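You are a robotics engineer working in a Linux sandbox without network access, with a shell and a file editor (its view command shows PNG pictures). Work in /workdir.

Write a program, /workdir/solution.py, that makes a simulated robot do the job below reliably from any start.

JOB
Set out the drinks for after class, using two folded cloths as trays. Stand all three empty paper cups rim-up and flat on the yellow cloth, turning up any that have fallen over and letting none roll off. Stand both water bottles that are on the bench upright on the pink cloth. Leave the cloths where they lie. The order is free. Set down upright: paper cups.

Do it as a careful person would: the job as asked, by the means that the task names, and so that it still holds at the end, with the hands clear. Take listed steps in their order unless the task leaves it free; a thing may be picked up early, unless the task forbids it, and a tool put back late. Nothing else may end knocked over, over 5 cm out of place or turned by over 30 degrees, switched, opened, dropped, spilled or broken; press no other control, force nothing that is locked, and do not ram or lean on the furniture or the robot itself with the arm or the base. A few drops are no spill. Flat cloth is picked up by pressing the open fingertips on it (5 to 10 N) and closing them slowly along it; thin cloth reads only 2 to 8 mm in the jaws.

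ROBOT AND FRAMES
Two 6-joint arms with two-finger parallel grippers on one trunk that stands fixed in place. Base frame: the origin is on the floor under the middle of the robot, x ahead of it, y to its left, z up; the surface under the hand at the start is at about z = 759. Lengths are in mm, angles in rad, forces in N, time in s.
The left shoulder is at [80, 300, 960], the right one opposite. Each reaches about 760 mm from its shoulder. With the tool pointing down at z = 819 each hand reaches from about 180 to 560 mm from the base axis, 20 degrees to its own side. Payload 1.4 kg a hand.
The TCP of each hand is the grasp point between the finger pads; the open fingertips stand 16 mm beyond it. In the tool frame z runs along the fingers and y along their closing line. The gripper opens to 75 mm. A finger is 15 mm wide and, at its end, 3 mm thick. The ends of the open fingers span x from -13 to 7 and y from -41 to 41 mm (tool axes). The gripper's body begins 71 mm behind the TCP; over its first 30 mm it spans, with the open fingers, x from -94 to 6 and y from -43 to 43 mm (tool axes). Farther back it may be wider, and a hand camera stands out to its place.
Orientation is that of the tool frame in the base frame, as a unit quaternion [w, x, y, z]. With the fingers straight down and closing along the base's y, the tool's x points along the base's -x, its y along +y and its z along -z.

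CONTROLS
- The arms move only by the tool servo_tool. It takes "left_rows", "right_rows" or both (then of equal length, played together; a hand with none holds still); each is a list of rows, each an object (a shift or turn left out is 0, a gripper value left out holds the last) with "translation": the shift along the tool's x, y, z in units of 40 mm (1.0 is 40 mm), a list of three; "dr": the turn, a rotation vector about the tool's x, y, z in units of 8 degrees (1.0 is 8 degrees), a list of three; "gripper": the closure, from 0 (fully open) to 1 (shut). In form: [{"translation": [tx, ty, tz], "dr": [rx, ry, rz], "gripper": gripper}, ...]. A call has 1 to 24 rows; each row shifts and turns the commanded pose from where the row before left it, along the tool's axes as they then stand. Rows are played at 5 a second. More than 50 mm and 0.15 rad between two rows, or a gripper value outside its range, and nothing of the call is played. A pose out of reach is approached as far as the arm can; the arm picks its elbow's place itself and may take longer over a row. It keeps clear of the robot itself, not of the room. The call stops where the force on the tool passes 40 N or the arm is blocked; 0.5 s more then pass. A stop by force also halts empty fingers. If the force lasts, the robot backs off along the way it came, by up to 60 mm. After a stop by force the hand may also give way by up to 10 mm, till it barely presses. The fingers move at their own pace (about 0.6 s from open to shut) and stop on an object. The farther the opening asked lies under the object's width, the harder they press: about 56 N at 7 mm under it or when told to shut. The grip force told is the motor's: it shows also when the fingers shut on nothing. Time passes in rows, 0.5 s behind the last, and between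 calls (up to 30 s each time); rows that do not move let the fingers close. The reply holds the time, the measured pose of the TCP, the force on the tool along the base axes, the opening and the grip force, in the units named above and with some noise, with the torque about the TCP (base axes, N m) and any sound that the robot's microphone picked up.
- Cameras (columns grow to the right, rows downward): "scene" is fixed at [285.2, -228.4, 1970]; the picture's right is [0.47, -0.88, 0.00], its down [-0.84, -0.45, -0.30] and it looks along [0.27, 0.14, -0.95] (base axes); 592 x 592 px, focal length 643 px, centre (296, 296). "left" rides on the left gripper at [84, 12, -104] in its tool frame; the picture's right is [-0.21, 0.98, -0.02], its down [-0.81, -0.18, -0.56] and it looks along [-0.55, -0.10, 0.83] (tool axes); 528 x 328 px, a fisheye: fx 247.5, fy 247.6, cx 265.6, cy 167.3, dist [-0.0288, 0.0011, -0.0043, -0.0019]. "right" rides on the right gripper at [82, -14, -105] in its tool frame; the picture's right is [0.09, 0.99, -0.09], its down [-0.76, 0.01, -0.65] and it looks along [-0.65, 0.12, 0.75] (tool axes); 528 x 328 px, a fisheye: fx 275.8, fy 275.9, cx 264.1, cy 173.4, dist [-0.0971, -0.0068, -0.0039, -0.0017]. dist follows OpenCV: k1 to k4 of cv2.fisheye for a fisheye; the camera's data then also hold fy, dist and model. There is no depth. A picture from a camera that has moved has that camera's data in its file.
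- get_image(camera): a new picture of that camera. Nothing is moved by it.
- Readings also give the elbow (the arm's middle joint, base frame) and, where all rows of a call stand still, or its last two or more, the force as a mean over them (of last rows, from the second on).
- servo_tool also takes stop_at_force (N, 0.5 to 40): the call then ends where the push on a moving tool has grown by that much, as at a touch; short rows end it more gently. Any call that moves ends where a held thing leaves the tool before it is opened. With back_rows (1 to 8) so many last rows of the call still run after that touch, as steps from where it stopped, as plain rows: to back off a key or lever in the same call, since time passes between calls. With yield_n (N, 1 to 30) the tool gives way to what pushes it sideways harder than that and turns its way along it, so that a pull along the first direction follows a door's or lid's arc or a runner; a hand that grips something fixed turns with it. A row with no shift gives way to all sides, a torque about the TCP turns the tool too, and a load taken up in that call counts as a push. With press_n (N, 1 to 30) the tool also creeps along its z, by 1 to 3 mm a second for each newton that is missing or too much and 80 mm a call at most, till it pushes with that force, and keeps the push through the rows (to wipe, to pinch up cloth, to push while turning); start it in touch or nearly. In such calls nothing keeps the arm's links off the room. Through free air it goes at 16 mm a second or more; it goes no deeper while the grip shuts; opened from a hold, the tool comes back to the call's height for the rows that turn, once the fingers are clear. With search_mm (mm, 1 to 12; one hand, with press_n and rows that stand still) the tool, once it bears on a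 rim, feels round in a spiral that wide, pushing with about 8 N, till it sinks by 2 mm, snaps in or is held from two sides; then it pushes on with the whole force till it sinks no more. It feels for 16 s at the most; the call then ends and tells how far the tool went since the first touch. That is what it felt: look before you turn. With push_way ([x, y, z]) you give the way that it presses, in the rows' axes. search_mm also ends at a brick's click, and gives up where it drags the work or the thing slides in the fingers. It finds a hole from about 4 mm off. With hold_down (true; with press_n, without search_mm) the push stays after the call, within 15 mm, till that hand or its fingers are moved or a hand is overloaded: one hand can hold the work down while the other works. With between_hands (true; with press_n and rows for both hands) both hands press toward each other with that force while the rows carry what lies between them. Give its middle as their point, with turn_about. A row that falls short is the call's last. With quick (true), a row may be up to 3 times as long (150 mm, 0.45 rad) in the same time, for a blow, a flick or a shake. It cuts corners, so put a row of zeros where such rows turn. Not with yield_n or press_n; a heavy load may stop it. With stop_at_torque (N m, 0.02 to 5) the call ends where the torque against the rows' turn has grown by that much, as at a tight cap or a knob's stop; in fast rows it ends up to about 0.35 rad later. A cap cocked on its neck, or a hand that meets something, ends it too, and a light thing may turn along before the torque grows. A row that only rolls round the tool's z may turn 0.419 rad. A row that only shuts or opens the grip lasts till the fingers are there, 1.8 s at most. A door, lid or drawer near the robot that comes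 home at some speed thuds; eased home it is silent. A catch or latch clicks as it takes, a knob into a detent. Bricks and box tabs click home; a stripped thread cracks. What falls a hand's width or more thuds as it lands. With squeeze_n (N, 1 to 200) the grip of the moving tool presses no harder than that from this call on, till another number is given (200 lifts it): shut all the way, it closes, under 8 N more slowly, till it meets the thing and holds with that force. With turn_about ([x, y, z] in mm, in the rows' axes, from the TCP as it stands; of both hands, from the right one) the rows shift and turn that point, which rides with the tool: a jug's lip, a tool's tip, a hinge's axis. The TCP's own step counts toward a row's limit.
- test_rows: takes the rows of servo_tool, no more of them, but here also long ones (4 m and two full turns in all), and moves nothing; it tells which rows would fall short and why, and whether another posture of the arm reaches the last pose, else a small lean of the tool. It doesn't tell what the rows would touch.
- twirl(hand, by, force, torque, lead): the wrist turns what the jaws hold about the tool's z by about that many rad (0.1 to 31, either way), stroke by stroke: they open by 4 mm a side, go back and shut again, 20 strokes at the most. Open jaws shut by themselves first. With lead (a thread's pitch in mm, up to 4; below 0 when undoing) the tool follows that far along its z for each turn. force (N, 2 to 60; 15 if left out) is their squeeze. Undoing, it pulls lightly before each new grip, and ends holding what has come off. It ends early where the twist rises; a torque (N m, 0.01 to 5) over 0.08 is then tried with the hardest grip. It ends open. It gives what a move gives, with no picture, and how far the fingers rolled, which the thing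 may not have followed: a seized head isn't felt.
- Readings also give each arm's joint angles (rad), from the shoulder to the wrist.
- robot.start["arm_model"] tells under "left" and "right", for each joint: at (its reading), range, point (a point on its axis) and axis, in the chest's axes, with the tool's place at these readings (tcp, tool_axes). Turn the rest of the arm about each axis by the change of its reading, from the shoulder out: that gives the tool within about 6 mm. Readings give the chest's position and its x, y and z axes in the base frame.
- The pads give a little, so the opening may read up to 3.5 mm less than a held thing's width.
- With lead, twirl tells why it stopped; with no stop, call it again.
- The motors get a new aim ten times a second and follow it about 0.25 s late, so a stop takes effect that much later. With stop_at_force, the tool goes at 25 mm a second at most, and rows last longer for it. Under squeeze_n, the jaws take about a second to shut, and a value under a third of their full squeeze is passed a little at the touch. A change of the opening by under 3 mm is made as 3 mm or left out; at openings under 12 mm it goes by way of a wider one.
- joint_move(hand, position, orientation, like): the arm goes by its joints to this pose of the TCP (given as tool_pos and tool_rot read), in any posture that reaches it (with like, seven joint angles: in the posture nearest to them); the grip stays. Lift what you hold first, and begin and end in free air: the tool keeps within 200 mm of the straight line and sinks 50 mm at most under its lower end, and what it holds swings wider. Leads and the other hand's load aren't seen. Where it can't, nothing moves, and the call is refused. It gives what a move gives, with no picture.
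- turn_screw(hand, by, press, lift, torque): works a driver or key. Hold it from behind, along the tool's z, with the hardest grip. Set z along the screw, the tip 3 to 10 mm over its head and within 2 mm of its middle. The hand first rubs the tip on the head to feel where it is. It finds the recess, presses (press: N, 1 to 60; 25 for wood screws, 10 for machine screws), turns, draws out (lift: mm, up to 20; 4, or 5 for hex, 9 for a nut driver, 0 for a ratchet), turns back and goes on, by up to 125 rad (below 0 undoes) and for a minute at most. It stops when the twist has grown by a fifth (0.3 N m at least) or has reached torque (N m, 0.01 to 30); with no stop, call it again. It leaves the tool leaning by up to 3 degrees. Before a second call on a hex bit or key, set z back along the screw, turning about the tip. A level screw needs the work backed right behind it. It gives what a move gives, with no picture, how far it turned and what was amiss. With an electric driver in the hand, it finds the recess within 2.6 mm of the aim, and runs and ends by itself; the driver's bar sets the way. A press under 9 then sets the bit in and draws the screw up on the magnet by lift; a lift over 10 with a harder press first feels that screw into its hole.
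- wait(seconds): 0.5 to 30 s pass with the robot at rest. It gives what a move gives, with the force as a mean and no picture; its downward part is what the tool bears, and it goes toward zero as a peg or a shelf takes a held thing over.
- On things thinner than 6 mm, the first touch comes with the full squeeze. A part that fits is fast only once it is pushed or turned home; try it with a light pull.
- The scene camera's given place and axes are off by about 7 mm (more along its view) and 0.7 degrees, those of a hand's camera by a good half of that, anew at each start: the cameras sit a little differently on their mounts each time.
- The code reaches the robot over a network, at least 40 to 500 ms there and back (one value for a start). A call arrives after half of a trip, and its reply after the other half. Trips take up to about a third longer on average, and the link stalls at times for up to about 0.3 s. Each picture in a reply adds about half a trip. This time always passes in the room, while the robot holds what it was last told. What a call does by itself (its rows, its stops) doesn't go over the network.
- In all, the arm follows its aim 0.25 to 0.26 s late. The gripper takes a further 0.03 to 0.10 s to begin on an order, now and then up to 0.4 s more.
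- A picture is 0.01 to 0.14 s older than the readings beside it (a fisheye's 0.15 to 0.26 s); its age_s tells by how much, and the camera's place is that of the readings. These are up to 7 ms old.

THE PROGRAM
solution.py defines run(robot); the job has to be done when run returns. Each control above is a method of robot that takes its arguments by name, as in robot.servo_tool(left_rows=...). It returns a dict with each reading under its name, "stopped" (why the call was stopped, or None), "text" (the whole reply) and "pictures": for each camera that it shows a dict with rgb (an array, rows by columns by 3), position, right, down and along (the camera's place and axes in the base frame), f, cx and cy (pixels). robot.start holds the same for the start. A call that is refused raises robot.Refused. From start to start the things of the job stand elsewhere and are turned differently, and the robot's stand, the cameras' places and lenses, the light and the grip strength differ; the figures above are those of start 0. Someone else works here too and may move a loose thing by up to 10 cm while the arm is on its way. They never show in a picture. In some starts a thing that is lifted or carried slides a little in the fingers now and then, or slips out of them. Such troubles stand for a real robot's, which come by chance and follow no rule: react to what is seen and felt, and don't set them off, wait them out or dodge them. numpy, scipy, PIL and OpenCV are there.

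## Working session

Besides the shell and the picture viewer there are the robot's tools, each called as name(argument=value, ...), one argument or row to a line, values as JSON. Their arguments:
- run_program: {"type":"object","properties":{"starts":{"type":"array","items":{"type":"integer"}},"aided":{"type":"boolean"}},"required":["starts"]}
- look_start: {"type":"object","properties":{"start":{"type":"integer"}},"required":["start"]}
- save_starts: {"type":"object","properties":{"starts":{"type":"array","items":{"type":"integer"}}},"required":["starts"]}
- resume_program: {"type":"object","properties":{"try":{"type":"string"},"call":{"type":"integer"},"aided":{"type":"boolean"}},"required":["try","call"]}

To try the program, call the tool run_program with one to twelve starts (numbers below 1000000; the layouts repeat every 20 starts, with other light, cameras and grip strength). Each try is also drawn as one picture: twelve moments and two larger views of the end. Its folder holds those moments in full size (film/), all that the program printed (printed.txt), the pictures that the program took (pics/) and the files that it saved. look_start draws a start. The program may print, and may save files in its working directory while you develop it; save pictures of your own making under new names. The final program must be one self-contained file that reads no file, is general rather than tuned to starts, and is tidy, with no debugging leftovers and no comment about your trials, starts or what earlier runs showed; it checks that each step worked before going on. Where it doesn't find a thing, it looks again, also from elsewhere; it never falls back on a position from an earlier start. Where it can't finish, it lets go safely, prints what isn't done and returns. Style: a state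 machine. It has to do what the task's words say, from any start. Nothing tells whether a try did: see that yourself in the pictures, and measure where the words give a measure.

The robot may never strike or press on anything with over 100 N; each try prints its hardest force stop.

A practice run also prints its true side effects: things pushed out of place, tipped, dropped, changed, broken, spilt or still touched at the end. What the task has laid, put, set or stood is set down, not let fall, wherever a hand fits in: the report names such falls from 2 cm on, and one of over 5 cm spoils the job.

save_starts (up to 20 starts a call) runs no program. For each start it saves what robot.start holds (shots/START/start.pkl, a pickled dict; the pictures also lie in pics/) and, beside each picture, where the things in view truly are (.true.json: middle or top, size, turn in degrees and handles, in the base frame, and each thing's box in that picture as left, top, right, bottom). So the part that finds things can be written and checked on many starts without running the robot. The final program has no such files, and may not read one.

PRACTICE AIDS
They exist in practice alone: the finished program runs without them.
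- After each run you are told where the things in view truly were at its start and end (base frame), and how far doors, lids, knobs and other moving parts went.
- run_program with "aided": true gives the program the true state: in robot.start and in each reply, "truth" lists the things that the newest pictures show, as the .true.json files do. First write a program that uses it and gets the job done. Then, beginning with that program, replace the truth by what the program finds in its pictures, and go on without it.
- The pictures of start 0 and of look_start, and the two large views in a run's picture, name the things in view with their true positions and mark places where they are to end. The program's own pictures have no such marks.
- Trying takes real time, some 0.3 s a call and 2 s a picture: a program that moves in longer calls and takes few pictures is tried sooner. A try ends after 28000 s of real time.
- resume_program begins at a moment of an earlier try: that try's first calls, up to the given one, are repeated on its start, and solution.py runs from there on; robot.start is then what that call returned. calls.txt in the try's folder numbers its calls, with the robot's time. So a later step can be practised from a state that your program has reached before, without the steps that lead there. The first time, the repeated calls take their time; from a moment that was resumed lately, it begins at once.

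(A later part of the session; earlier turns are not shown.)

```bash
cd /workdir && wc -l src/*.py
```

```text
   308 src/10_kin.py
   161 src/20_arm.py
   133 src/30_view.py
   201 src/40_bench.py
   351 src/50_things.py
   158 src/60_room.py
   332 src/70_plan.py
   104 src/75_course.py
   478 src/80_job.py
  2226 total
```

```bash
cd /workdir && cat src/80_job.py
```

```text
# ----------------------------------------------------------------- the job

# Postures of the left arm: at rest, with the bench in sight, and on a round of looking.
REST = [0.6, -0.05, 1.48, 1.25, -0.64, 0.85]
ROUND = np.array([[-0.03, 0.16, 1.33, 1.45, 0.03, 0.0], [0.51, 0.25, 1.45, 1.45, -0.74, -0.9],
                  [0.44, 0.03, 1.75, 1.08, -0.72, -1.9], [0.29, 0.82, 0.64, 1.37, -0.8, -1.9],
                  [-0.16, 0.62, 0.99, 0.92, -0.54, -1.9], [-0.28, 0.32, 1.43, 1.1, -0.71, -1.9],
                  [-0.59, 0.39, 1.03, 1.45, 0.07, 0.0], [-0.8, 0.58, 0.97, 1.45, 0.7, 1.0],
                  [-0.42, 0.55, 1.11, 0.85, 0.51, 1.9], [0.21, 0.58, 0.77, 1.45, -0.11, 1.5]])
BENCH_ABOUT = 759.0
NEAR = 10.0, 0.15                    # how far a thing that is found again may shift and tilt


class Eyes:
    """Takes pictures, and places them on the map of the bench."""

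    def __init__(self, robot, arms):
        self.robot, self.arms = robot, arms
        self.first = [View(hand, robot.start["pictures"][hand], self.stances()) for hand in HANDS]
        self.models = {view.camera: ArmModel(view.camera, view.mount) for view in self.first}
        self.bench = Bench(self.models, BENCH_ABOUT)
        self.greys, self.scene = {}, None

    def stances(self):
        return {hand: arm.stance() for hand, arm in self.arms.items()}

    def shoot(self, *cameras):
        reply = self.robot.wait(seconds=0.5)
        for arm in self.arms.values():
            arm.read(reply)
        return [View(name, self.robot.get_image(camera=name)["pictures"][name], self.stances())
                for name in cameras]

    def calibrate(self, views):
        """Make the map. True if most of the pictures fit together."""
        share = self.bench.calibrate([view for view in views if view.camera in HANDS])
        log('calibrated', share, self.bench.z)  #DEV
        for view in views:
            if view.camera not in HANDS:
                self.locate(view)
        for camera in {view.camera for view in views}:
            greys = [view.bench_colour(self.bench.z) for view in views if view.camera == camera]
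            self.greys[camera] = np.median([grey for grey in greys if grey is not None]
                                           or [[60, 62, 68]], axis=0)
        return share > 0.7

    def locate(self, view):
        if view.camera in HANDS:
            self.bench.locate(view)
        elif self.scene:
            view.p, view.R = self.scene
        elif self.bench.locate(view):
            self.scene = view.p, view.R
        view.hide_robot(self.models)

    def sorted_out(self, views):
        """The views whose place is known, with their colours named."""
        views = [view for view in views if view.camera in HANDS or self.scene]
        for view in views:
            view.classify(self.greys[view.camera], self.bench.z)
        return views

    def look(self, hand):
        """A picture from each camera, the one on this hand last."""
        views = self.shoot("scene", OTHER[hand], hand)
        for view in views:
            self.locate(view)
        return self.sorted_out(views)


class Job:
    """The state machine. Each state is a method that returns the next one."""

    MOST_TRANSFERS, MOST_SURVEYS, MOST_STOPS, MOST_APPROACHES = 30, 20, 14, 5

    def __init__(self, robot):
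        self.robot = robot
        self.arms = {hand: Arm(robot, hand) for hand in HANDS}
        self.arm = self.arms["left"]
        self.eyes = Eyes(robot, self.arms)
        self.room, self.things, self.sizes = None, [], {}
        self.doubts = []             # where something isn't as it was at the last survey
        self.fresh = False           # nothing was touched since the last survey
        self.wary = True             # a doubt may break off the transfer; never twice in a row
        self.transfer = None
        self.engaged = False         # the fingers are round the thing
        self.held = None             # the thing in the hand, in the tool's axes
        self.transfers = self.surveys = self.stops = self.failures = self.approaches = 0

    def run(self):
        state = self.rise
        while state:
            log('==', state.__name__)  #DEV
            watch(self, state)  #DEV
            try:
                state = state()
            except (Stopped, self.robot.Refused, ValueError, cv2.error) as reason:
                print(f"The step '{state.__name__}' broke off:", reason)
                if not isinstance(reason, Stopped): log(__import__('traceback').format_exc())  #DEV
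                self.stops += 1
                state = self.recover if self.stops <= self.MOST_STOPS + 3 else self.report

    # States

    def rise(self):
        """Take both hands up and out of the way."""
        for hand, arm in self.arms.items():
            p, R = fk(hand, arm.q)
            arm.follow([ik(hand, p + [-15, 0, 100], R), mirrored(hand, REST)])
            arm.anchor()
        return self.survey

    def survey(self):
        """Look at the bench from all round and find everything; if need be, from elsewhere too."""
        self.surveys += 1
        if self.surveys > self.MOST_SURVEYS:
            return self.report
        views = self.eyes.first if self.surveys == 1 else []
        for aside in (0.0, 0.16):
            new = self.go_round(ROUND + [aside, -0.3 * aside, 0, 0, 0, 0])
            views = views + new
            if self.room:
                for view in new:
                    self.eyes.locate(view)
            elif not self.eyes.calibrate(views):
                continue
            if self.take_stock(self.eyes.sorted_out(views)):
                break
        self.fresh, self.wary, self.doubts = True, not self.doubts, []
        return self.plan if self.room else self.report

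    def plan(self):
        """Choose the next thing to move, where to and how."""
        self.transfer = None
        if self.transfers < self.MOST_TRANSFERS and self.stops < self.MOST_STOPS:
            self.transfer = next_transfer(self.room, self.things, self.failures)
        if not self.transfer:
            return self.report if self.fresh else self.survey
        self.transfers += 1
        self.arm, self.approaches = self.arms[self.transfer.pick.hand], 0
        log('TRANSFER', self.transfer.thing.NAME, self.arm.hand, self.transfer.pick.grip.name, self.transfer.thing.middle, self.transfer.thing.axis, '->', self.transfer.goal.middle, self.transfer.goal.axis, 'z in thing', self.transfer.pick.grip.R[:, 2], self.transfer.pick.grip.cost)  #DEV
        return self.reach

    def reach(self):
        """Bring the open hand in front of the thing, seeing on the way that it is still there."""
        thing, _, (hand, grip, frame), _ = self.transfer
        p, R = tool_pose(thing, frame, grip)
        course = self.course(grip.opening)
        way, free = course.way(self.joints(), ik(hand, p + frame @ grip.out, R))
        if not free:
            self.failures += 1
            return self.plan
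        self.fresh = False
        near, index = np.argmax(course.gaps(way, only=thing) < 115), self.things.index(thing)
        for part in np.split(way, [near] if near > 3 else []):
            self.travel(course, part)
            views = self.eyes.look(hand)
            self.check_room(views)
            if self.doubts:
                return self.retire
        seen = self.find_again(self.things[index], views)
        if not seen or norm(seen.middle - thing.middle) > 12 or seen.axis @ thing.axis < 0.98:
            return self.lose(thing, self.retire)
        self.things[index] = seen
        pick = Hold(hand, grip, swing(thing.axis, seen.axis) @ frame)
        self.transfer = self.transfer._replace(thing=seen, pick=pick)
        return self.grasp

    def grasp(self):
        """Move in, close the fingers and feel that they hold something."""
        thing, _, (_, grip, frame), _ = self.transfer
        p, R = tool_pose(thing, frame, grip)
        self.engaged = True
        self.glide(p + 0.6 * frame @ grip.out, R, R / [4, grip.leeway, 5])
        self.glide(p, R, R / [3.5, grip.leeway, 3.5])
        snap(self, 'in')  #DEV
        self.arm.jaws(0, grip.squeeze)
        log('closed', self.arm.width, self.tool()[0] - p)  #DEV
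        snap(self, 'closed')  #DEV
        if not self.holding():
            return self.lose(thing, self.let_go)
        self.things.remove(thing)
        self.held = self.in_hand(thing)
        return self.lift

    def lift(self):
        """Raise the thing a little, taking up its weight, and see that it came along."""
        p, R = self.tool()
        top = raised(self.arm.hand, p, R)
        for share in (0.5, 0.7, 0.85) if self.held.HEAVY else ():
            self.arm.load += 1.0 - share
            self.glide(p + share * (top - p), R, learning=False)
            self.arm.weigh()
            log('   load', self.arm.load)  #DEV
        self.glide(top, R, np.eye(3) / 8)
        return self.carry if self.check_hold() else self.let_go

    def carry(self):
        """Take the thing to just above its place or, failing that, above another free place."""
        self.approaches += 1
        course = self.course(self.arm.width)
        for goal, place in self.places() if self.approaches <= self.MOST_APPROACHES else ():
            p, R = tool_pose(goal, place.frame, place.grip)
            way, free = course.way(self.joints(), ik(place.hand, raised(place.hand, p, R), R))
            if free:
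                break
        else:
            return self.put_down
        if goal is not self.transfer.goal: log('NOTE other place', goal.middle, goal.axis)  #DEV
        self.failures += goal is not self.transfer.goal
        self.transfer, before = self.transfer._replace(goal=goal, place=place), self.held
        self.travel(course, way)
        if not self.check_hold():
            return self.let_go
        slid = angle_between(self.held.axis, before.axis) > (2 + self.approaches) * DEG
        return self.carry if slid or self.in_doubt(goal) else self.set_down

    def set_down(self):
        """Lower the thing until it stands."""
        _, goal, _, (_, grip, frame) = self.transfer
        R = frame @ grip.R
        R = swing(R @ self.held.axis, goal.axis) @ R
        p = goal.foot - R @ self.held.foot
        self.glide(p + 11 * UP, R, np.eye(3) / [2, 2, 4])
        self.glide(p, R, np.eye(3) / [3, 3, 4], learning=False)
        log('down', self.held.carried(*self.tool()).foot - goal.foot)  #DEV
        if self.held.HEAVY:
            self.arm.unload()
            log('unloaded', self.held.carried(*self.tool()).foot - goal.foot)  #DEV
        snap(self, 'down')  #DEV
        return self.let_go

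    def put_down(self):
        """With nowhere to take it, lower the thing onto whatever is under it."""
        p, R = self.tool()
        shell = self.held.carried(p, R).shell(8, 24)
        self.failures += 1
        for drop in range(0, 400, 2):
            points = shell - drop * UP
            gaps = [points[:, 2] - self.room.ground(points), self.room.clutter.distance(points)]
            if np.min(gaps + [thing.distance(points) for thing in self.things]) < 2:
                break
        with contextlib.suppress(Stopped):
            self.glide(p - drop * UP, R, learning=False)
        return self.let_go

    def let_go(self):
        """Open the fingers, draw them off the thing and see how it stands."""
        grip = self.transfer.pick.grip
        p, R = self.tool()
        thing = self.held.carried(p, R) if self.held else None
        self.held, self.engaged, self.arm.load = None, False, 0.0
        if thing:
            self.things.append(thing)
        self.arm.jaws(grip.release)
        snap(self, 'open')  #DEV
        self.glide(p + R @ grip.R.T @ grip.out, R)
        if not thing:
            return self.retire
        seen = self.find_again(thing, self.eyes.look(self.arm.hand))
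        if not seen:
            return self.lose(thing, self.retire)
        self.things[-1] = seen
        return self.withdraw

    def withdraw(self):
        """Go back to rest, and see whether everything is as it should be."""
        self.go_to_rest()
        self.wary = True
        self.check_room(self.eyes.look(self.arm.hand))
        thing, goal = self.things[-1], self.transfer.goal
        cloth = self.room.cloths[thing.CLOTH]
        amiss = stands_on(goal, cloth) and not stands_on(thing, cloth)
        return self.survey if self.doubts or amiss else self.plan

    def retire(self):
        """Go back to rest after a surprise."""
        self.go_to_rest()
        return self.survey

    def recover(self):
        """After a stopped move: go on with what is still held, else start afresh."""
        self.failures += 1
        if self.held and self.stops >= self.MOST_STOPS:
            return self.put_down
        if self.held and self.check_hold():
            return self.carry
        if self.engaged:
            return self.let_go
        if not self.room:
            return self.survey
        course = self.course(self.arm.width)
        self.travel(course, course.sidestep(self.joints()))
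        return self.retire

    def report(self):
        """Say what is done and what isn't."""
        for kind, name in ((Cup, "yellow"), (Bottle, "pink")):
            done = sum(type(thing) is kind and stands_on(thing, self.room.cloths[kind.CLOTH])
                       for thing in self.things)
            print("Done:" if done == kind.COUNT else "NOT done:",
                  f"{done} of {kind.COUNT} {kind.NAME}s stand on the {name} cloth.")
        for hand, arm in self.arms.items():
            if norm(arm.q - mirrored(hand, REST)) > 0.3:
                print(f"NOT done: the {hand} hand isn't back at rest.")
        final(self)  #DEV

    # Seeing

    def go_round(self, postures):
        views = self.eyes.shoot("scene")
        for hand, arm in self.arms.items():
            self.arm = arm
            for q in mirrored(hand, [*postures, REST]):
                arm.follow([(arm.q + q) / 2 - [0, 0.08, 0, 0, 0, 0], q], opening=JAW_MAX)
                views += self.eyes.shoot(hand)
        return views

    def take_stock(self, views):
        """Find the cloths, the things and the clutter. True if nothing is missing."""
        bench = self.eyes.bench
        cloths = {colour: self.room.cloths[colour].followed(views) if self.room
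                  else Cloth.find(colour, views, bench.z) for colour in (YELLOW, PINK)}
        if not all(cloths.values()):
            return False
        room = Room(self.eyes.models, bench.z, cloths)
        again = [self.find_again(thing, views, sure=True) for thing in self.things]
        self.things = [seen for seen in again if seen]
        for kind in (Bottle, Cup):
            found = find_bodies(kind(UP, UP, self.sizes.get(kind, kind.SIZE)), views,
                                room.ground, self.things, kind not in self.sizes)
            if found:
                self.sizes[kind] = np.median([thing.size for thing in found], axis=0)
            self.things += found
        room.clutter = Clutter(views, bench, cloths.values(), self.things)
        self.room = room
        stock(self, views)  #DEV
        return len(self.things) == Cup.COUNT + Bottle.COUNT

    def others(self, thing):
        """What may hide a thing on the bench."""
        held = [self.held.carried(*self.tool())] if self.held and thing in self.things else []
        return [other for other in self.things if other is not thing] + held

    def find_again(self, thing, views, guesses=None, sure=False):
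        """The thing as the views show it near where it was, or near one of the guesses; or None."""
        others = self.others(thing)
        seen, share = thing.fitted(views, others, slack=NEAR)
        first = share  #DEV
        if share < 0.72:
            guesses = guesses or [thing.carried(shift, np.eye(3)) for shift in 12 * ring(6)]
            rough, _ = max((guess.fitted(views, others, slack=NEAR) for guess in guesses),
                           key=lambda fit: fit[1] - 0.1 * angle_between(fit[0].axis, thing.axis))
            better = rough.fitted(views, others, slack=NEAR, reaches=(6, 3.5))
            if better[1] > share + 0.06 + 0.1 * angle_between(rough.axis, thing.axis):
                seen, share = better
        likeness = max(seen.likeness(views)[0][0], 0)
        log('   again', thing.NAME, seen.middle - thing.middle, angle_between(seen.axis, thing.axis) / DEG, 'tilt', seen.tilt / DEG, 'low', seen.lowest() - self.room.z, 'share', first, share, 'like', likeness)  #DEV
        keep(self, thing, seen, views)  #DEV
        if sure:
            return seen if share * likeness > 0.3 else None
        return seen if share > 0.3 and share + likeness > 0.55 else None

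    def check_room(self, views):
        """Follow things that have rolled a little, and note a doubt for any other change."""
        if not self.wary:
            return
        for k, thing in enumerate(self.things):
            if not thing.in_sight(views, self.others(thing)):
                continue
            seen = self.find_again(thing, views)
            if not seen or norm(seen.middle - thing.middle) > 24:
                self.doubts.append(Vicinity(thing.middle, thing.highest()))
                log('NOTE doubt', thing.NAME, thing.middle)  #DEV
            elif norm(seen.middle - thing.middle) > 6 and not 3 * DEG < seen.tilt < 0.5:
                self.things[k] = seen
                log('NOTE shifted', thing.NAME, thing.middle, seen.middle - thing.middle)  #DEV
        self.doubts += [Vicinity(cloth.middle, cloth.z) for cloth in self.room.cloths.values()
                        if cloth.followed(views) is not cloth]

    def in_doubt(self, place):
        return any(norm(place.middle[:2] - doubt.middle) < 200 for doubt in self.doubts)

    def lose(self, thing, state):
        """Note that a thing isn't where it was thought to be, and go on to this state."""
        self.failures += 1
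        self.doubts.append(Vicinity(thing.middle, thing.highest()))
        return state

    def holding(self):
        return self.arm.width > 0.35 * self.transfer.pick.grip.width

    def check_hold(self):
        """See how the thing sits in the hand. False if it is gone."""
        views = self.eyes.look(self.arm.hand)
        p, R = self.tool()
        thing = self.held.carried(p, R)
        if not self.holding():
            log('NOTE lost', self.arm.width)  #DEV
            keep(self, thing, thing, views)  #DEV
            ground = self.room.ground(thing.middle[None])[0]
            self.held = None
            self.things.append(thing.resting(thing.middle[:2], thing.axis, ground))
            return self.lose(self.things[-1], False)
        slid = [self.held.carried(p - sunk * UP, R @ turn(1, step * (6 + abs(step) / 2) * DEG))
                for sunk in (0, 7) for step in range(-9, 10)]
        seen = self.find_again(thing, views, slid)
        if seen and not (self.droops() and seen.axis @ thing.axis > 0.75):
            self.held = self.in_hand(seen)
        self.check_room(views)
        return True

    def droops(self):
        """A cup held by its foot hinges in the fingers, and levels again as it is laid down."""
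        return self.transfer.pick.grip.name == "foot"

    # Moving

    def joints(self):
        arm = self.arm
        return arm.q + self.eyes.models[arm.hand].joint_errors(arm.q, arm.load, arm.play)

    def tool(self):
        return fk(self.arm.hand, self.joints())

    def in_hand(self, thing):
        p, R = self.tool()
        return thing.carried(-R.T @ p, R.T)

    def places(self):
        """The goal and then other places where the held thing can be left, each with its hold."""
        grip, frame = self.transfer.pick.grip, frame_along(self.held.axis)
        grip = grip._replace(p=-frame.T @ self.held.foot, R=frame.T, opening=grip.release,
                             out=frame.T @ grip.R.T @ grip.out, tilt=np.pi)
        key, here = HANDS.index(self.arm.hand), self.held.carried(*self.tool())
        for axes, count in (((), 0), ([UP], 9), ([*here.lying_axes(12), -UP], 4)):
            spots = stop_places(self.room, self.things, here, axes, count) if count else []
            for goal in sorted(spots or [self.transfer.goal],
                               key=lambda spot: norm(spot.middle - here.middle)):
                site = Site(goal, [grip], self.room, vacant=goal is not self.transfer.goal)
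                if not self.in_doubt(goal) and site.best_by_grip(self.things)[key] < np.inf:
                    yield goal, site.hold(key, self.things)

    def course(self, width):
        return Course(self.room, self.arm.hand, self.things + self.doubts, width, self.held,
                      50.0 if self.held and self.droops() else 0.0, self.failures)

    def travel(self, course, way):
        """Go along a way of true joint angles, the slower the nearer it comes to things."""
        arm, model = self.arm, self.eyes.models[self.arm.hand]
        arm.follow(model.readings(way, arm.load), np.clip(8 + 0.7 * course.gaps(way), 8, 36),
                   None if self.held else course.width)

    def glide(self, p, R, gauge=np.zeros((3, 3)), learning=True):
        """Go slowly and straight to a true pose of the tool, until the miss @ gauge is under 1."""
        arm, model = self.arm, self.eyes.models[self.arm.hand]
        start, turned = self.tool()
        shares = np.linspace(0, 1, 5)[1:, None]
        true = ik(arm.hand, start + shares * (p - start),
                  rot_exp(shares * rot_log(R @ turned.T)) @ turned)
        arm.follow(model.readings(true, arm.load), 9.0, learning=learning)
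        e0 = [self.tool()[0] - p]  #DEV
        for _ in range(4):
            if norm((self.tool()[0] - p) @ gauge) < 1:
                break
            arm.nudge(model.readings(true[-1], arm.load, arm.play))
            e0.append(self.tool()[0] - p)  #DEV
        log('   glide', *np.round(e0, 1), 'rot', (rot_log(self.tool()[1] @ R.T) / DEG).round(1), 'q', arm.q)  #DEV

    def go_to_rest(self):
        rest, course = mirrored(self.arm.hand, REST), self.course(self.arm.width)
        errors = self.eyes.models[self.arm.hand].joint_errors(rest)
        self.travel(course, course.way(self.joints(), rest + errors)[0])
        self.arm.anchor()


def run(robot):
    Job(robot).run()
```

```bash
cd /workdir && cat src/50_things.py
```

```text
# ------------------------------------------------------------------ things

def evidence(rest, **by_colour):
    """A table of how much each colour speaks for a surface."""
    names = dict(dark=DARK, white=WHITE, kraft=KRAFT, blue=BLUE, motley=MOTLEY)
    table = np.full(8, float(rest))
    table[HIDDEN] = 0.0
    for name, value in by_colour.items():
        table[names[name]] = value
    return table


class Body:
    """A solid of revolution, from the middle of its foot along its axis."""

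    def __init__(self, foot, axis, size):
        self.foot, self.axis, self.size = np.array(foot, float), unit(axis), np.array(size, float)
        self.heights, self.radii = self.profile(self.size)
        self.height = self.heights[-1]
        self.middle = self.foot + self.axis * self.height / 2
        self.tilt = angle_between(self.axis, UP)

    def moved(self, foot, axis):
        return type(self)(foot, axis, self.size)

    def carried(self, p, R):
        return self.moved(p + R @ self.foot, R @ self.axis)

    def plausible(self):
        return np.all(np.abs(self.size - self.SIZE) < 2.2 * np.array(self.SIZE_SPREAD))

    def radius(self, height):
        return np.interp(height, self.heights, self.radii)

    def lowest(self):
        return self.foot[2] + np.min(self.heights * self.axis[2] - self.radii * norm(self.axis[:2]))

    def highest(self):
        return self.foot[2] + np.max(self.heights * self.axis[2] + self.radii * norm(self.axis[:2]))

    def resting(self, xy, axis, z):
        """The same thing with its middle over xy, touching height z."""
        body = self.moved(np.r_[xy, 0] - axis * self.height / 2, axis)
        return body.moved(body.foot + UP * (z - body.lowest()), axis)

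    def lying_axes(self, count):
        return ring(count) * np.cos(self.taper) + UP * np.sin(self.taper)

    def cylindrical(self, points):
        offset = points - self.foot
        height = offset @ self.axis
        return height, np.sqrt(np.maximum(np.sum(offset * offset, -1) - height * height, 0))

    def distance(self, points):
        height, out = self.cylindrical(points)
        side, end = out - self.radius(height), np.maximum(-height, height - self.height)
        return np.where((side > 0) & (end > 0), np.hypot(side, end), np.maximum(side, end))

    def shell(self, levels=5, count=12):
        """Points on rings round the outside."""
        heights = np.linspace(0, self.height, levels)[:, None, None]
        around = ring(count) @ frame_along(self.axis).T
        return (self.foot + heights * self.axis + self.radius(heights) * around).reshape(-1, 3)

    def likeness(self, views, shifts=np.zeros((1, 3))):
        """For each shift: how well the colours fit (up to 1), and how much of it is in sight."""
        around = ring(12) @ frame_along(self.axis).T
        points, normals, tables = [], [], []
        for height, radius, facing, table in self.skin():
            points.append(self.foot + height * self.axis + radius * around)
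            normals.append(facing * self.axis + (facing == 0) * around)
            tables += [table] * len(around)
        points, normals, tables = np.vstack(points), np.vstack(normals), np.array(tables)
        points, gained, seen = points + shifts[:, None], 0.0, 0.0
        for view in views:
            sight = view.p - points
            far = norm(sight)
            weight = (np.clip(3 * np.sum(sight * normals, -1) / far - 0.6, 0, 1)
                      * np.minimum(view.f[0] / far / 0.7, 1))
            colours = view.at(view.colours, view.project(points))
            gained += np.sum(weight * tables[np.arange(len(tables)), colours], -1)
            seen += np.sum(weight * tables.max(1) * (colours != HIDDEN), -1)
        full = 0.3 * tables.max(1).sum()
        return gained / (seen + 1e-6), seen / full

    def outline(self, view):
        """Edges to be seen: mark, direction from the axis, tangent, outward way and kind."""
        marks, sight = self.marks(self.size), view.p - self.foot
        level = sight @ self.axis
        toward = unit(sight - level * self.axis)
        across, far = np.cross(self.axis, toward), max(sight @ toward, 1e-6)
        around = ring(28) @ np.array([toward, across, self.axis])
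        edges = []
        for mark, (role, kind) in enumerate(self.ROLES):
            height, radius = marks[mark]
            grazing = (radius + np.tan(self.taper) * (level - height)) / far
            if role == "flank":
                for side in (-1, 1) if abs(grazing) < 0.97 else ():
                    out = grazing * toward + side * np.sqrt(1 - grazing ** 2) * across
                    edges.append((mark, out, self.axis + np.tan(self.taper) * out, out, kind))
                continue
            way = 1 if role in ("top", "band top") else -1
            if role.startswith("band"):
                shown = around @ toward > grazing + 0.35
            else:
                shown = (around @ toward > grazing) != (way * (level - height) > 0)
            for out, tangent in zip(around[shown], np.cross(self.axis, around[shown])):
                outward = way * self.axis + (0 if role.startswith("band") else out)
                edges.append((mark, out, tangent, outward, kind))
        nothing = [(0, *np.zeros((3, 3)), 0)]
        return [np.array(column) for column in zip(*(edges or nothing))]

    def edge_points(self, marks, outs):
        heights, radii = self.marks(self.size)[marks].T
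        outs = unit(outs - np.outer(outs @ self.axis, self.axis))
        return self.foot + heights[:, None] * self.axis + radii[:, None] * outs

    def find_edges(self, view, reach, others):
        """The planes through the camera on which edges are seen, near where they should be."""
        marks, outs, tangents, outward, kinds = self.outline(view)
        points = self.edge_points(marks, outs)
        uv, scale = view.project(points), view.f[0] / norm(points - view.p)
        along = unit(view.project(points + tangents) - uv)
        normal = along[:, ::-1] * [1, -1]
        normal *= np.sign(np.sum((view.project(points + outward) - uv) * normal, 1))[:, None]
        steps = np.linspace(-1, 1, 25)
        span = np.maximum(reach * scale, 2.5)
        line = uv[:, None] + (span[:, None] * steps)[..., None] * normal[:, None]
        half = (np.maximum(span / 12, 1.2)[:, None] * normal)[:, None]
        change = 0.0
        for aside, side in itertools.product((-2, 0, 2), (-1, 1)):
            spots = line + side * half + (aside * scale[:, None] * along)[:, None]
            change += side / 3 * cv2.remap(view.tone, spots.astype(np.float32), None,
                                           cv2.INTER_LINEAR)
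        strength = np.where(kinds[:, None] == 0, norm(change), kinds[:, None] * change[..., 1])
        clear = view.at(view.clear, line) > 0
        rows = np.arange(len(uv))
        best = np.argmax((clear * strength * np.exp(-0.7 * steps ** 2))[:, 1:-1], 1) + 1
        before, peak, after = (strength[rows, best + k] for k in (-1, 0, 1))
        offset = steps[best] + np.clip(vertex(before, peak, after), -1, 1) / 12
        found = uv + (span * offset)[:, None] * normal
        planes = unit(np.cross(view.rays(found), view.rays(found + along)))
        shown = clear[:, 9:16].all(1) & clear[rows, best - 1] & clear[rows, best + 1]
        ray = points[:, None] + unit(view.p - points)[:, None] * np.arange(10, 290, 18)[:, None]
        for other in others:
            shown &= other.distance(ray).min(1) > 2
        sureness = np.clip(peak / 0.2 - 0.3, 0, 1) * (peak >= 0.9 * np.maximum(before, after))
        columns = marks, outs, planes, planes @ view.p, sureness, np.hypot(0.7, 0.6 / scale)
        return [column[shown] for column in columns]

    def in_sight(self, views, others):
        edges = sum(len(self.find_edges(view, 3.5, others)[0]) for view in views)
        return edges >= 30 and self.likeness(views)[1][0] > 0.25

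    def fitted(self, views, others=(), ground=None, resize=False, slack=(20.0, 0.3),
               reaches=(11, 6, 3.5)):
        """The thing moved onto the edges in the views, and the share of its edges that fit."""
        sideways = frame_along(self.axis)[:, :2]
        spread = np.r_[[slack[0]] * 3, [slack[1]] * 2, self.SIZE_SPREAD if resize else []]

        def varied(x):
            x = x * spread
            axis = unit(self.axis + sideways @ x[3:5])
            return type(self)(self.middle + x[:3] - axis * self.height / 2, axis,
                              self.size + x[5:] if resize else self.size)

        def misses(x):
            body = varied(x)
            return np.r_[(np.sum(body.edge_points(marks, outs) * planes, 1) - levels) / blur,
                         0.0 if ground is None else 4 * (body.lowest() - ground)]

        x = np.zeros(len(spread))
        for reach in reaches:
            found = [varied(x).find_edges(view, reach, others) for view in views]
            marks, outs, planes, levels, sureness, blur = map(np.concatenate, zip(*found))
            if len(marks) < 8:
                return self, 0.0
            start, first = x, misses(x)
            J = np.column_stack([misses(x + step) - first for step in 1e-3 * np.eye(len(x))]) * 1e3
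            for scale in np.geomspace(reach, reach / 2.5, 6):
                miss = first + J @ (x - start)
                weight = np.r_[sureness / (1 + (miss[:-1] / scale) ** 2) ** 2, 1] / 8
                x = x - np.linalg.solve(J.T * weight @ J + np.eye(len(x)),
                                        J.T @ (weight * miss) + x)
        return varied(x), float(np.sum(sureness * (np.abs(miss[:-1]) < 1.6)) / (len(marks) + 5))


class Cup(Body):
    """Size: height, radius at the foot and at the mouth, and the sleeve's ends as shares."""

    NAME, CLOTH, COUNT, HEAVY, KEY = "cup", YELLOW, 3, False, 0.5
    FROM_EDGE, APART = (-6.5, 0.0), (2.0, 8.0)       # on the cloth: at least, and better
    MOST_TILT = 4.5 * DEG
    SIZE, SIZE_SPREAD, LIP = (112, 30, 44, 0.2, 0.79), (10, 4, 4, 0.03, 0.03), 1.5
    ROLES = ([("foot", 0), ("top", 0), ("band foot", -1), ("band top", -1)]
             + [("flank", 0)] * 8)

    @property
    def taper(self):
        return np.arctan((self.size[2] - self.size[1]) / self.size[0])

    def profile(self, size):
        return np.array([0, size[0]]), np.array([size[1], size[2] + self.LIP])

    def plausible(self):
        return super().plausible() and 4 * DEG < self.taper < 12 * DEG

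    def wall(self, height):
        return self.size[1] + height * np.tan(self.taper)

    def marks(self, size):
        heights = size[0] * np.r_[0, 1, size[3:5], np.linspace(0.08, 0.9, 8)]
        return np.column_stack([heights, self.wall(heights) + self.LIP * (heights == size[0])])

    def skin(self):
        white, kraft = evidence(-0.6, white=1, dark=-0.4), evidence(-0.8, kraft=1.5, motley=0.3)
        shaded = evidence(-0.6, white=0.5, dark=0, kraft=0, motley=0)
        inside = evidence(-0.6, white=0.5, dark=-0.4)
        bands = (0.1, shaded), (0.3, kraft), (0.69, kraft), (0.9, white)
        return ([(share * self.height, self.wall(share * self.height), 0, table)
                 for share, table in bands]
                + [(self.height, 0.8 * self.size[2], 1, inside),
                   (0, 0.7 * self.size[1], -1, inside)])

    def resting_axes(self):
        return [UP, -UP, *self.lying_axes(24)]

    def key_share(self, views, points):
        sleeve, cup = colour_shares(views, points, [KRAFT, MOTLEY], [KRAFT, MOTLEY, WHITE])
        return 4 * sleeve * cup


class Bottle(Body):
    """Size: height, and the radius of the cap."""

    NAME, CLOTH, COUNT, HEAVY, KEY = "bottle", PINK, 2, True, 0.96
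    FROM_EDGE, APART = (10.0, 16.0), (10.0, 24.0)    # it needs the cloth's firm middle
    MOST_TILT = 6.5 * DEG
    SIZE, SIZE_SPREAD = (216, 15.7), (8, 1)
    ROLES = [("top", 0)] + [("flank", 0)] * 7
    taper = 0.0

    def profile(self, size):
        return (size[0] * np.array([0, 0.625, 0.86, 1]),
                size[1] * np.array([2.05, 2.05, 1, 1]))

    def marks(self, size):
        heights = size[0] * np.array([1, 0.985, 0.96, 0.935, 0.47, 0.42, 0.37, 0.32])
        return np.column_stack([heights, self.radius(heights)])

    def skin(self):
        cap, label = evidence(-0.8, blue=1, white=-0.2), evidence(-0.3, white=0.6, blue=0.6)
        height, radius = self.size
        return [(height, 0.5 * radius, 1, cap), (0.96 * height, 0.8 * radius, 0, cap),
                (0.41 * height, 1.9 * radius, 0, label),
                (0.97 * height, 2.4 * radius, 1, evidence(0, blue=-1))]

    def resting_axes(self):
        return [UP, *self.lying_axes(48)]

    def key_share(self, views, points):
        return colour_shares(views, points, [BLUE])[0]


def colour_shares(views, points, *groups):
    """For each group of colours, how often the points show one of them."""
    tables = np.array([np.isin(np.arange(8), group) for group in (*groups, range(1, 8))])
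    counts = np.zeros((len(tables), *points.shape[:-1]))
    for view in views:
        weight = np.minimum(view.f[0] / norm(points - view.p), 1.0) ** 2
        counts += weight * tables[:, view.at(view.colours, view.project(points))]
    return counts[:-1] / (counts[-1] + 0.3)


def level_grid(low, high, step, z):
    x, y = np.meshgrid(np.arange(low[0], high[0], step), np.arange(low[1], high[1], step))
    return np.dstack([x, y, np.full(x.shape, float(z))])


WORK_AREA = np.array([220.0, -680.0]), np.array([960.0, 680.0])


def guess_poses(model, views, ground, others, propped):
    """Rough poses at which the colours fit, the best first: (score, thing, shift)."""
    grid = level_grid(*WORK_AREA, 8.0, 0).reshape(-1, 3)
    grid[:, 2] = ground(grid)

    def best_spots(levels, most):
        points = np.vstack([grid + level * UP for level in levels])
        for other in others:
            points = points[other.distance(points) > 12]
        share = model.key_share(views, points)
        return points[np.argsort(-share)[:min(most, np.sum(share > 0.3))]]

    guesses, spots = [], {}
    for axis in sphere(70) if propped else model.resting_axes():
        body = model.resting(np.zeros(2), axis, 0)
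        key = body.foot + body.KEY * body.height * axis
        levels = tuple(range(30, 240, 14)) if propped else (round(key[2]),)
        if levels not in spots:
            spots[levels] = best_spots(levels, 500)
        shifts = spots[levels] - key
        shifts = shifts[shifts[:, 2] > ground(shifts + key) - 10]
        likeness, seen = body.likeness(views, shifts)
        guesses += [(score, body, shift)
                    for score, shift in zip(likeness * seen / (seen + 1), shifts) if score > 0.15]
    return sorted(guesses, key=lambda guess: -guess[0])


def best_fit(rivals, views, others, propped, resize):
    """The merit and the fit of the best of some rough poses, and of that one turned end for end."""
    def judged(rough):
        body, share = rough.fitted(views, others, None if propped else rough.lowest(), resize,
                                   reaches=(14, 9, 6, 3.5))
        return body.plausible() * share * body.likeness(views)[0][0], body, rough

    best = _, body, rough = max(map(judged, rivals), key=lambda fit: fit[0])
    middle = body.middle if propped else np.r_[body.middle[:2], rough.middle[2]]
    axes = ([body.axis, -body.axis] if propped
            else [min(rough.resting_axes(), key=lambda axis: axis @ body.axis)])
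    turned = [rough.moved(middle - axis * rough.height / 2, axis) for axis in axes]
    return max([best, *map(judged, turned)], key=lambda fit: fit[0])[:2]


def find_bodies(model, views, ground, others, resize=False):
    """The things like `model` that the views show besides the others, the surest first.

    `ground` gives the height of what a thing would rest on at a place."""
    found, missing = [], model.COUNT - sum(type(other) is type(model) for other in others)
    for propped in (False, True):
        if len(found) == missing:
            break
        if found:
            model, resize = found[0], False
        guesses = guess_poses(model, views, ground, found + others, propped)
        for _ in range(model.COUNT + 4):
            if not guesses or len(found) == missing:
                break
            spot, rivals = guesses[0][1].middle + guesses[0][2], []
            for _, body, shift in guesses:
                if (len(rivals) < 4 and norm(body.middle + shift - spot) < 25
                        and all(body.axis @ rival.axis < 0.8 for rival in rivals)):
                    rivals.append(body.moved(body.foot + shift, body.axis))
            merit, body = best_fit(rivals, views, found + others, propped, resize)
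            log('   guess', body.NAME, propped, guesses[0][0], merit, body.middle, body.tilt / DEG, body.size)  #DEV
            if merit > 0.2 and all(other.distance(body.middle) > 10 for other in found + others):
                found.append(body)
            guesses = [(score, rough, shift) for score, rough, shift in guesses
                       if norm(rough.middle + shift - spot) > 25
                       and all(other.distance(rough.middle + shift) > 20 for other in found)]
    return found
```

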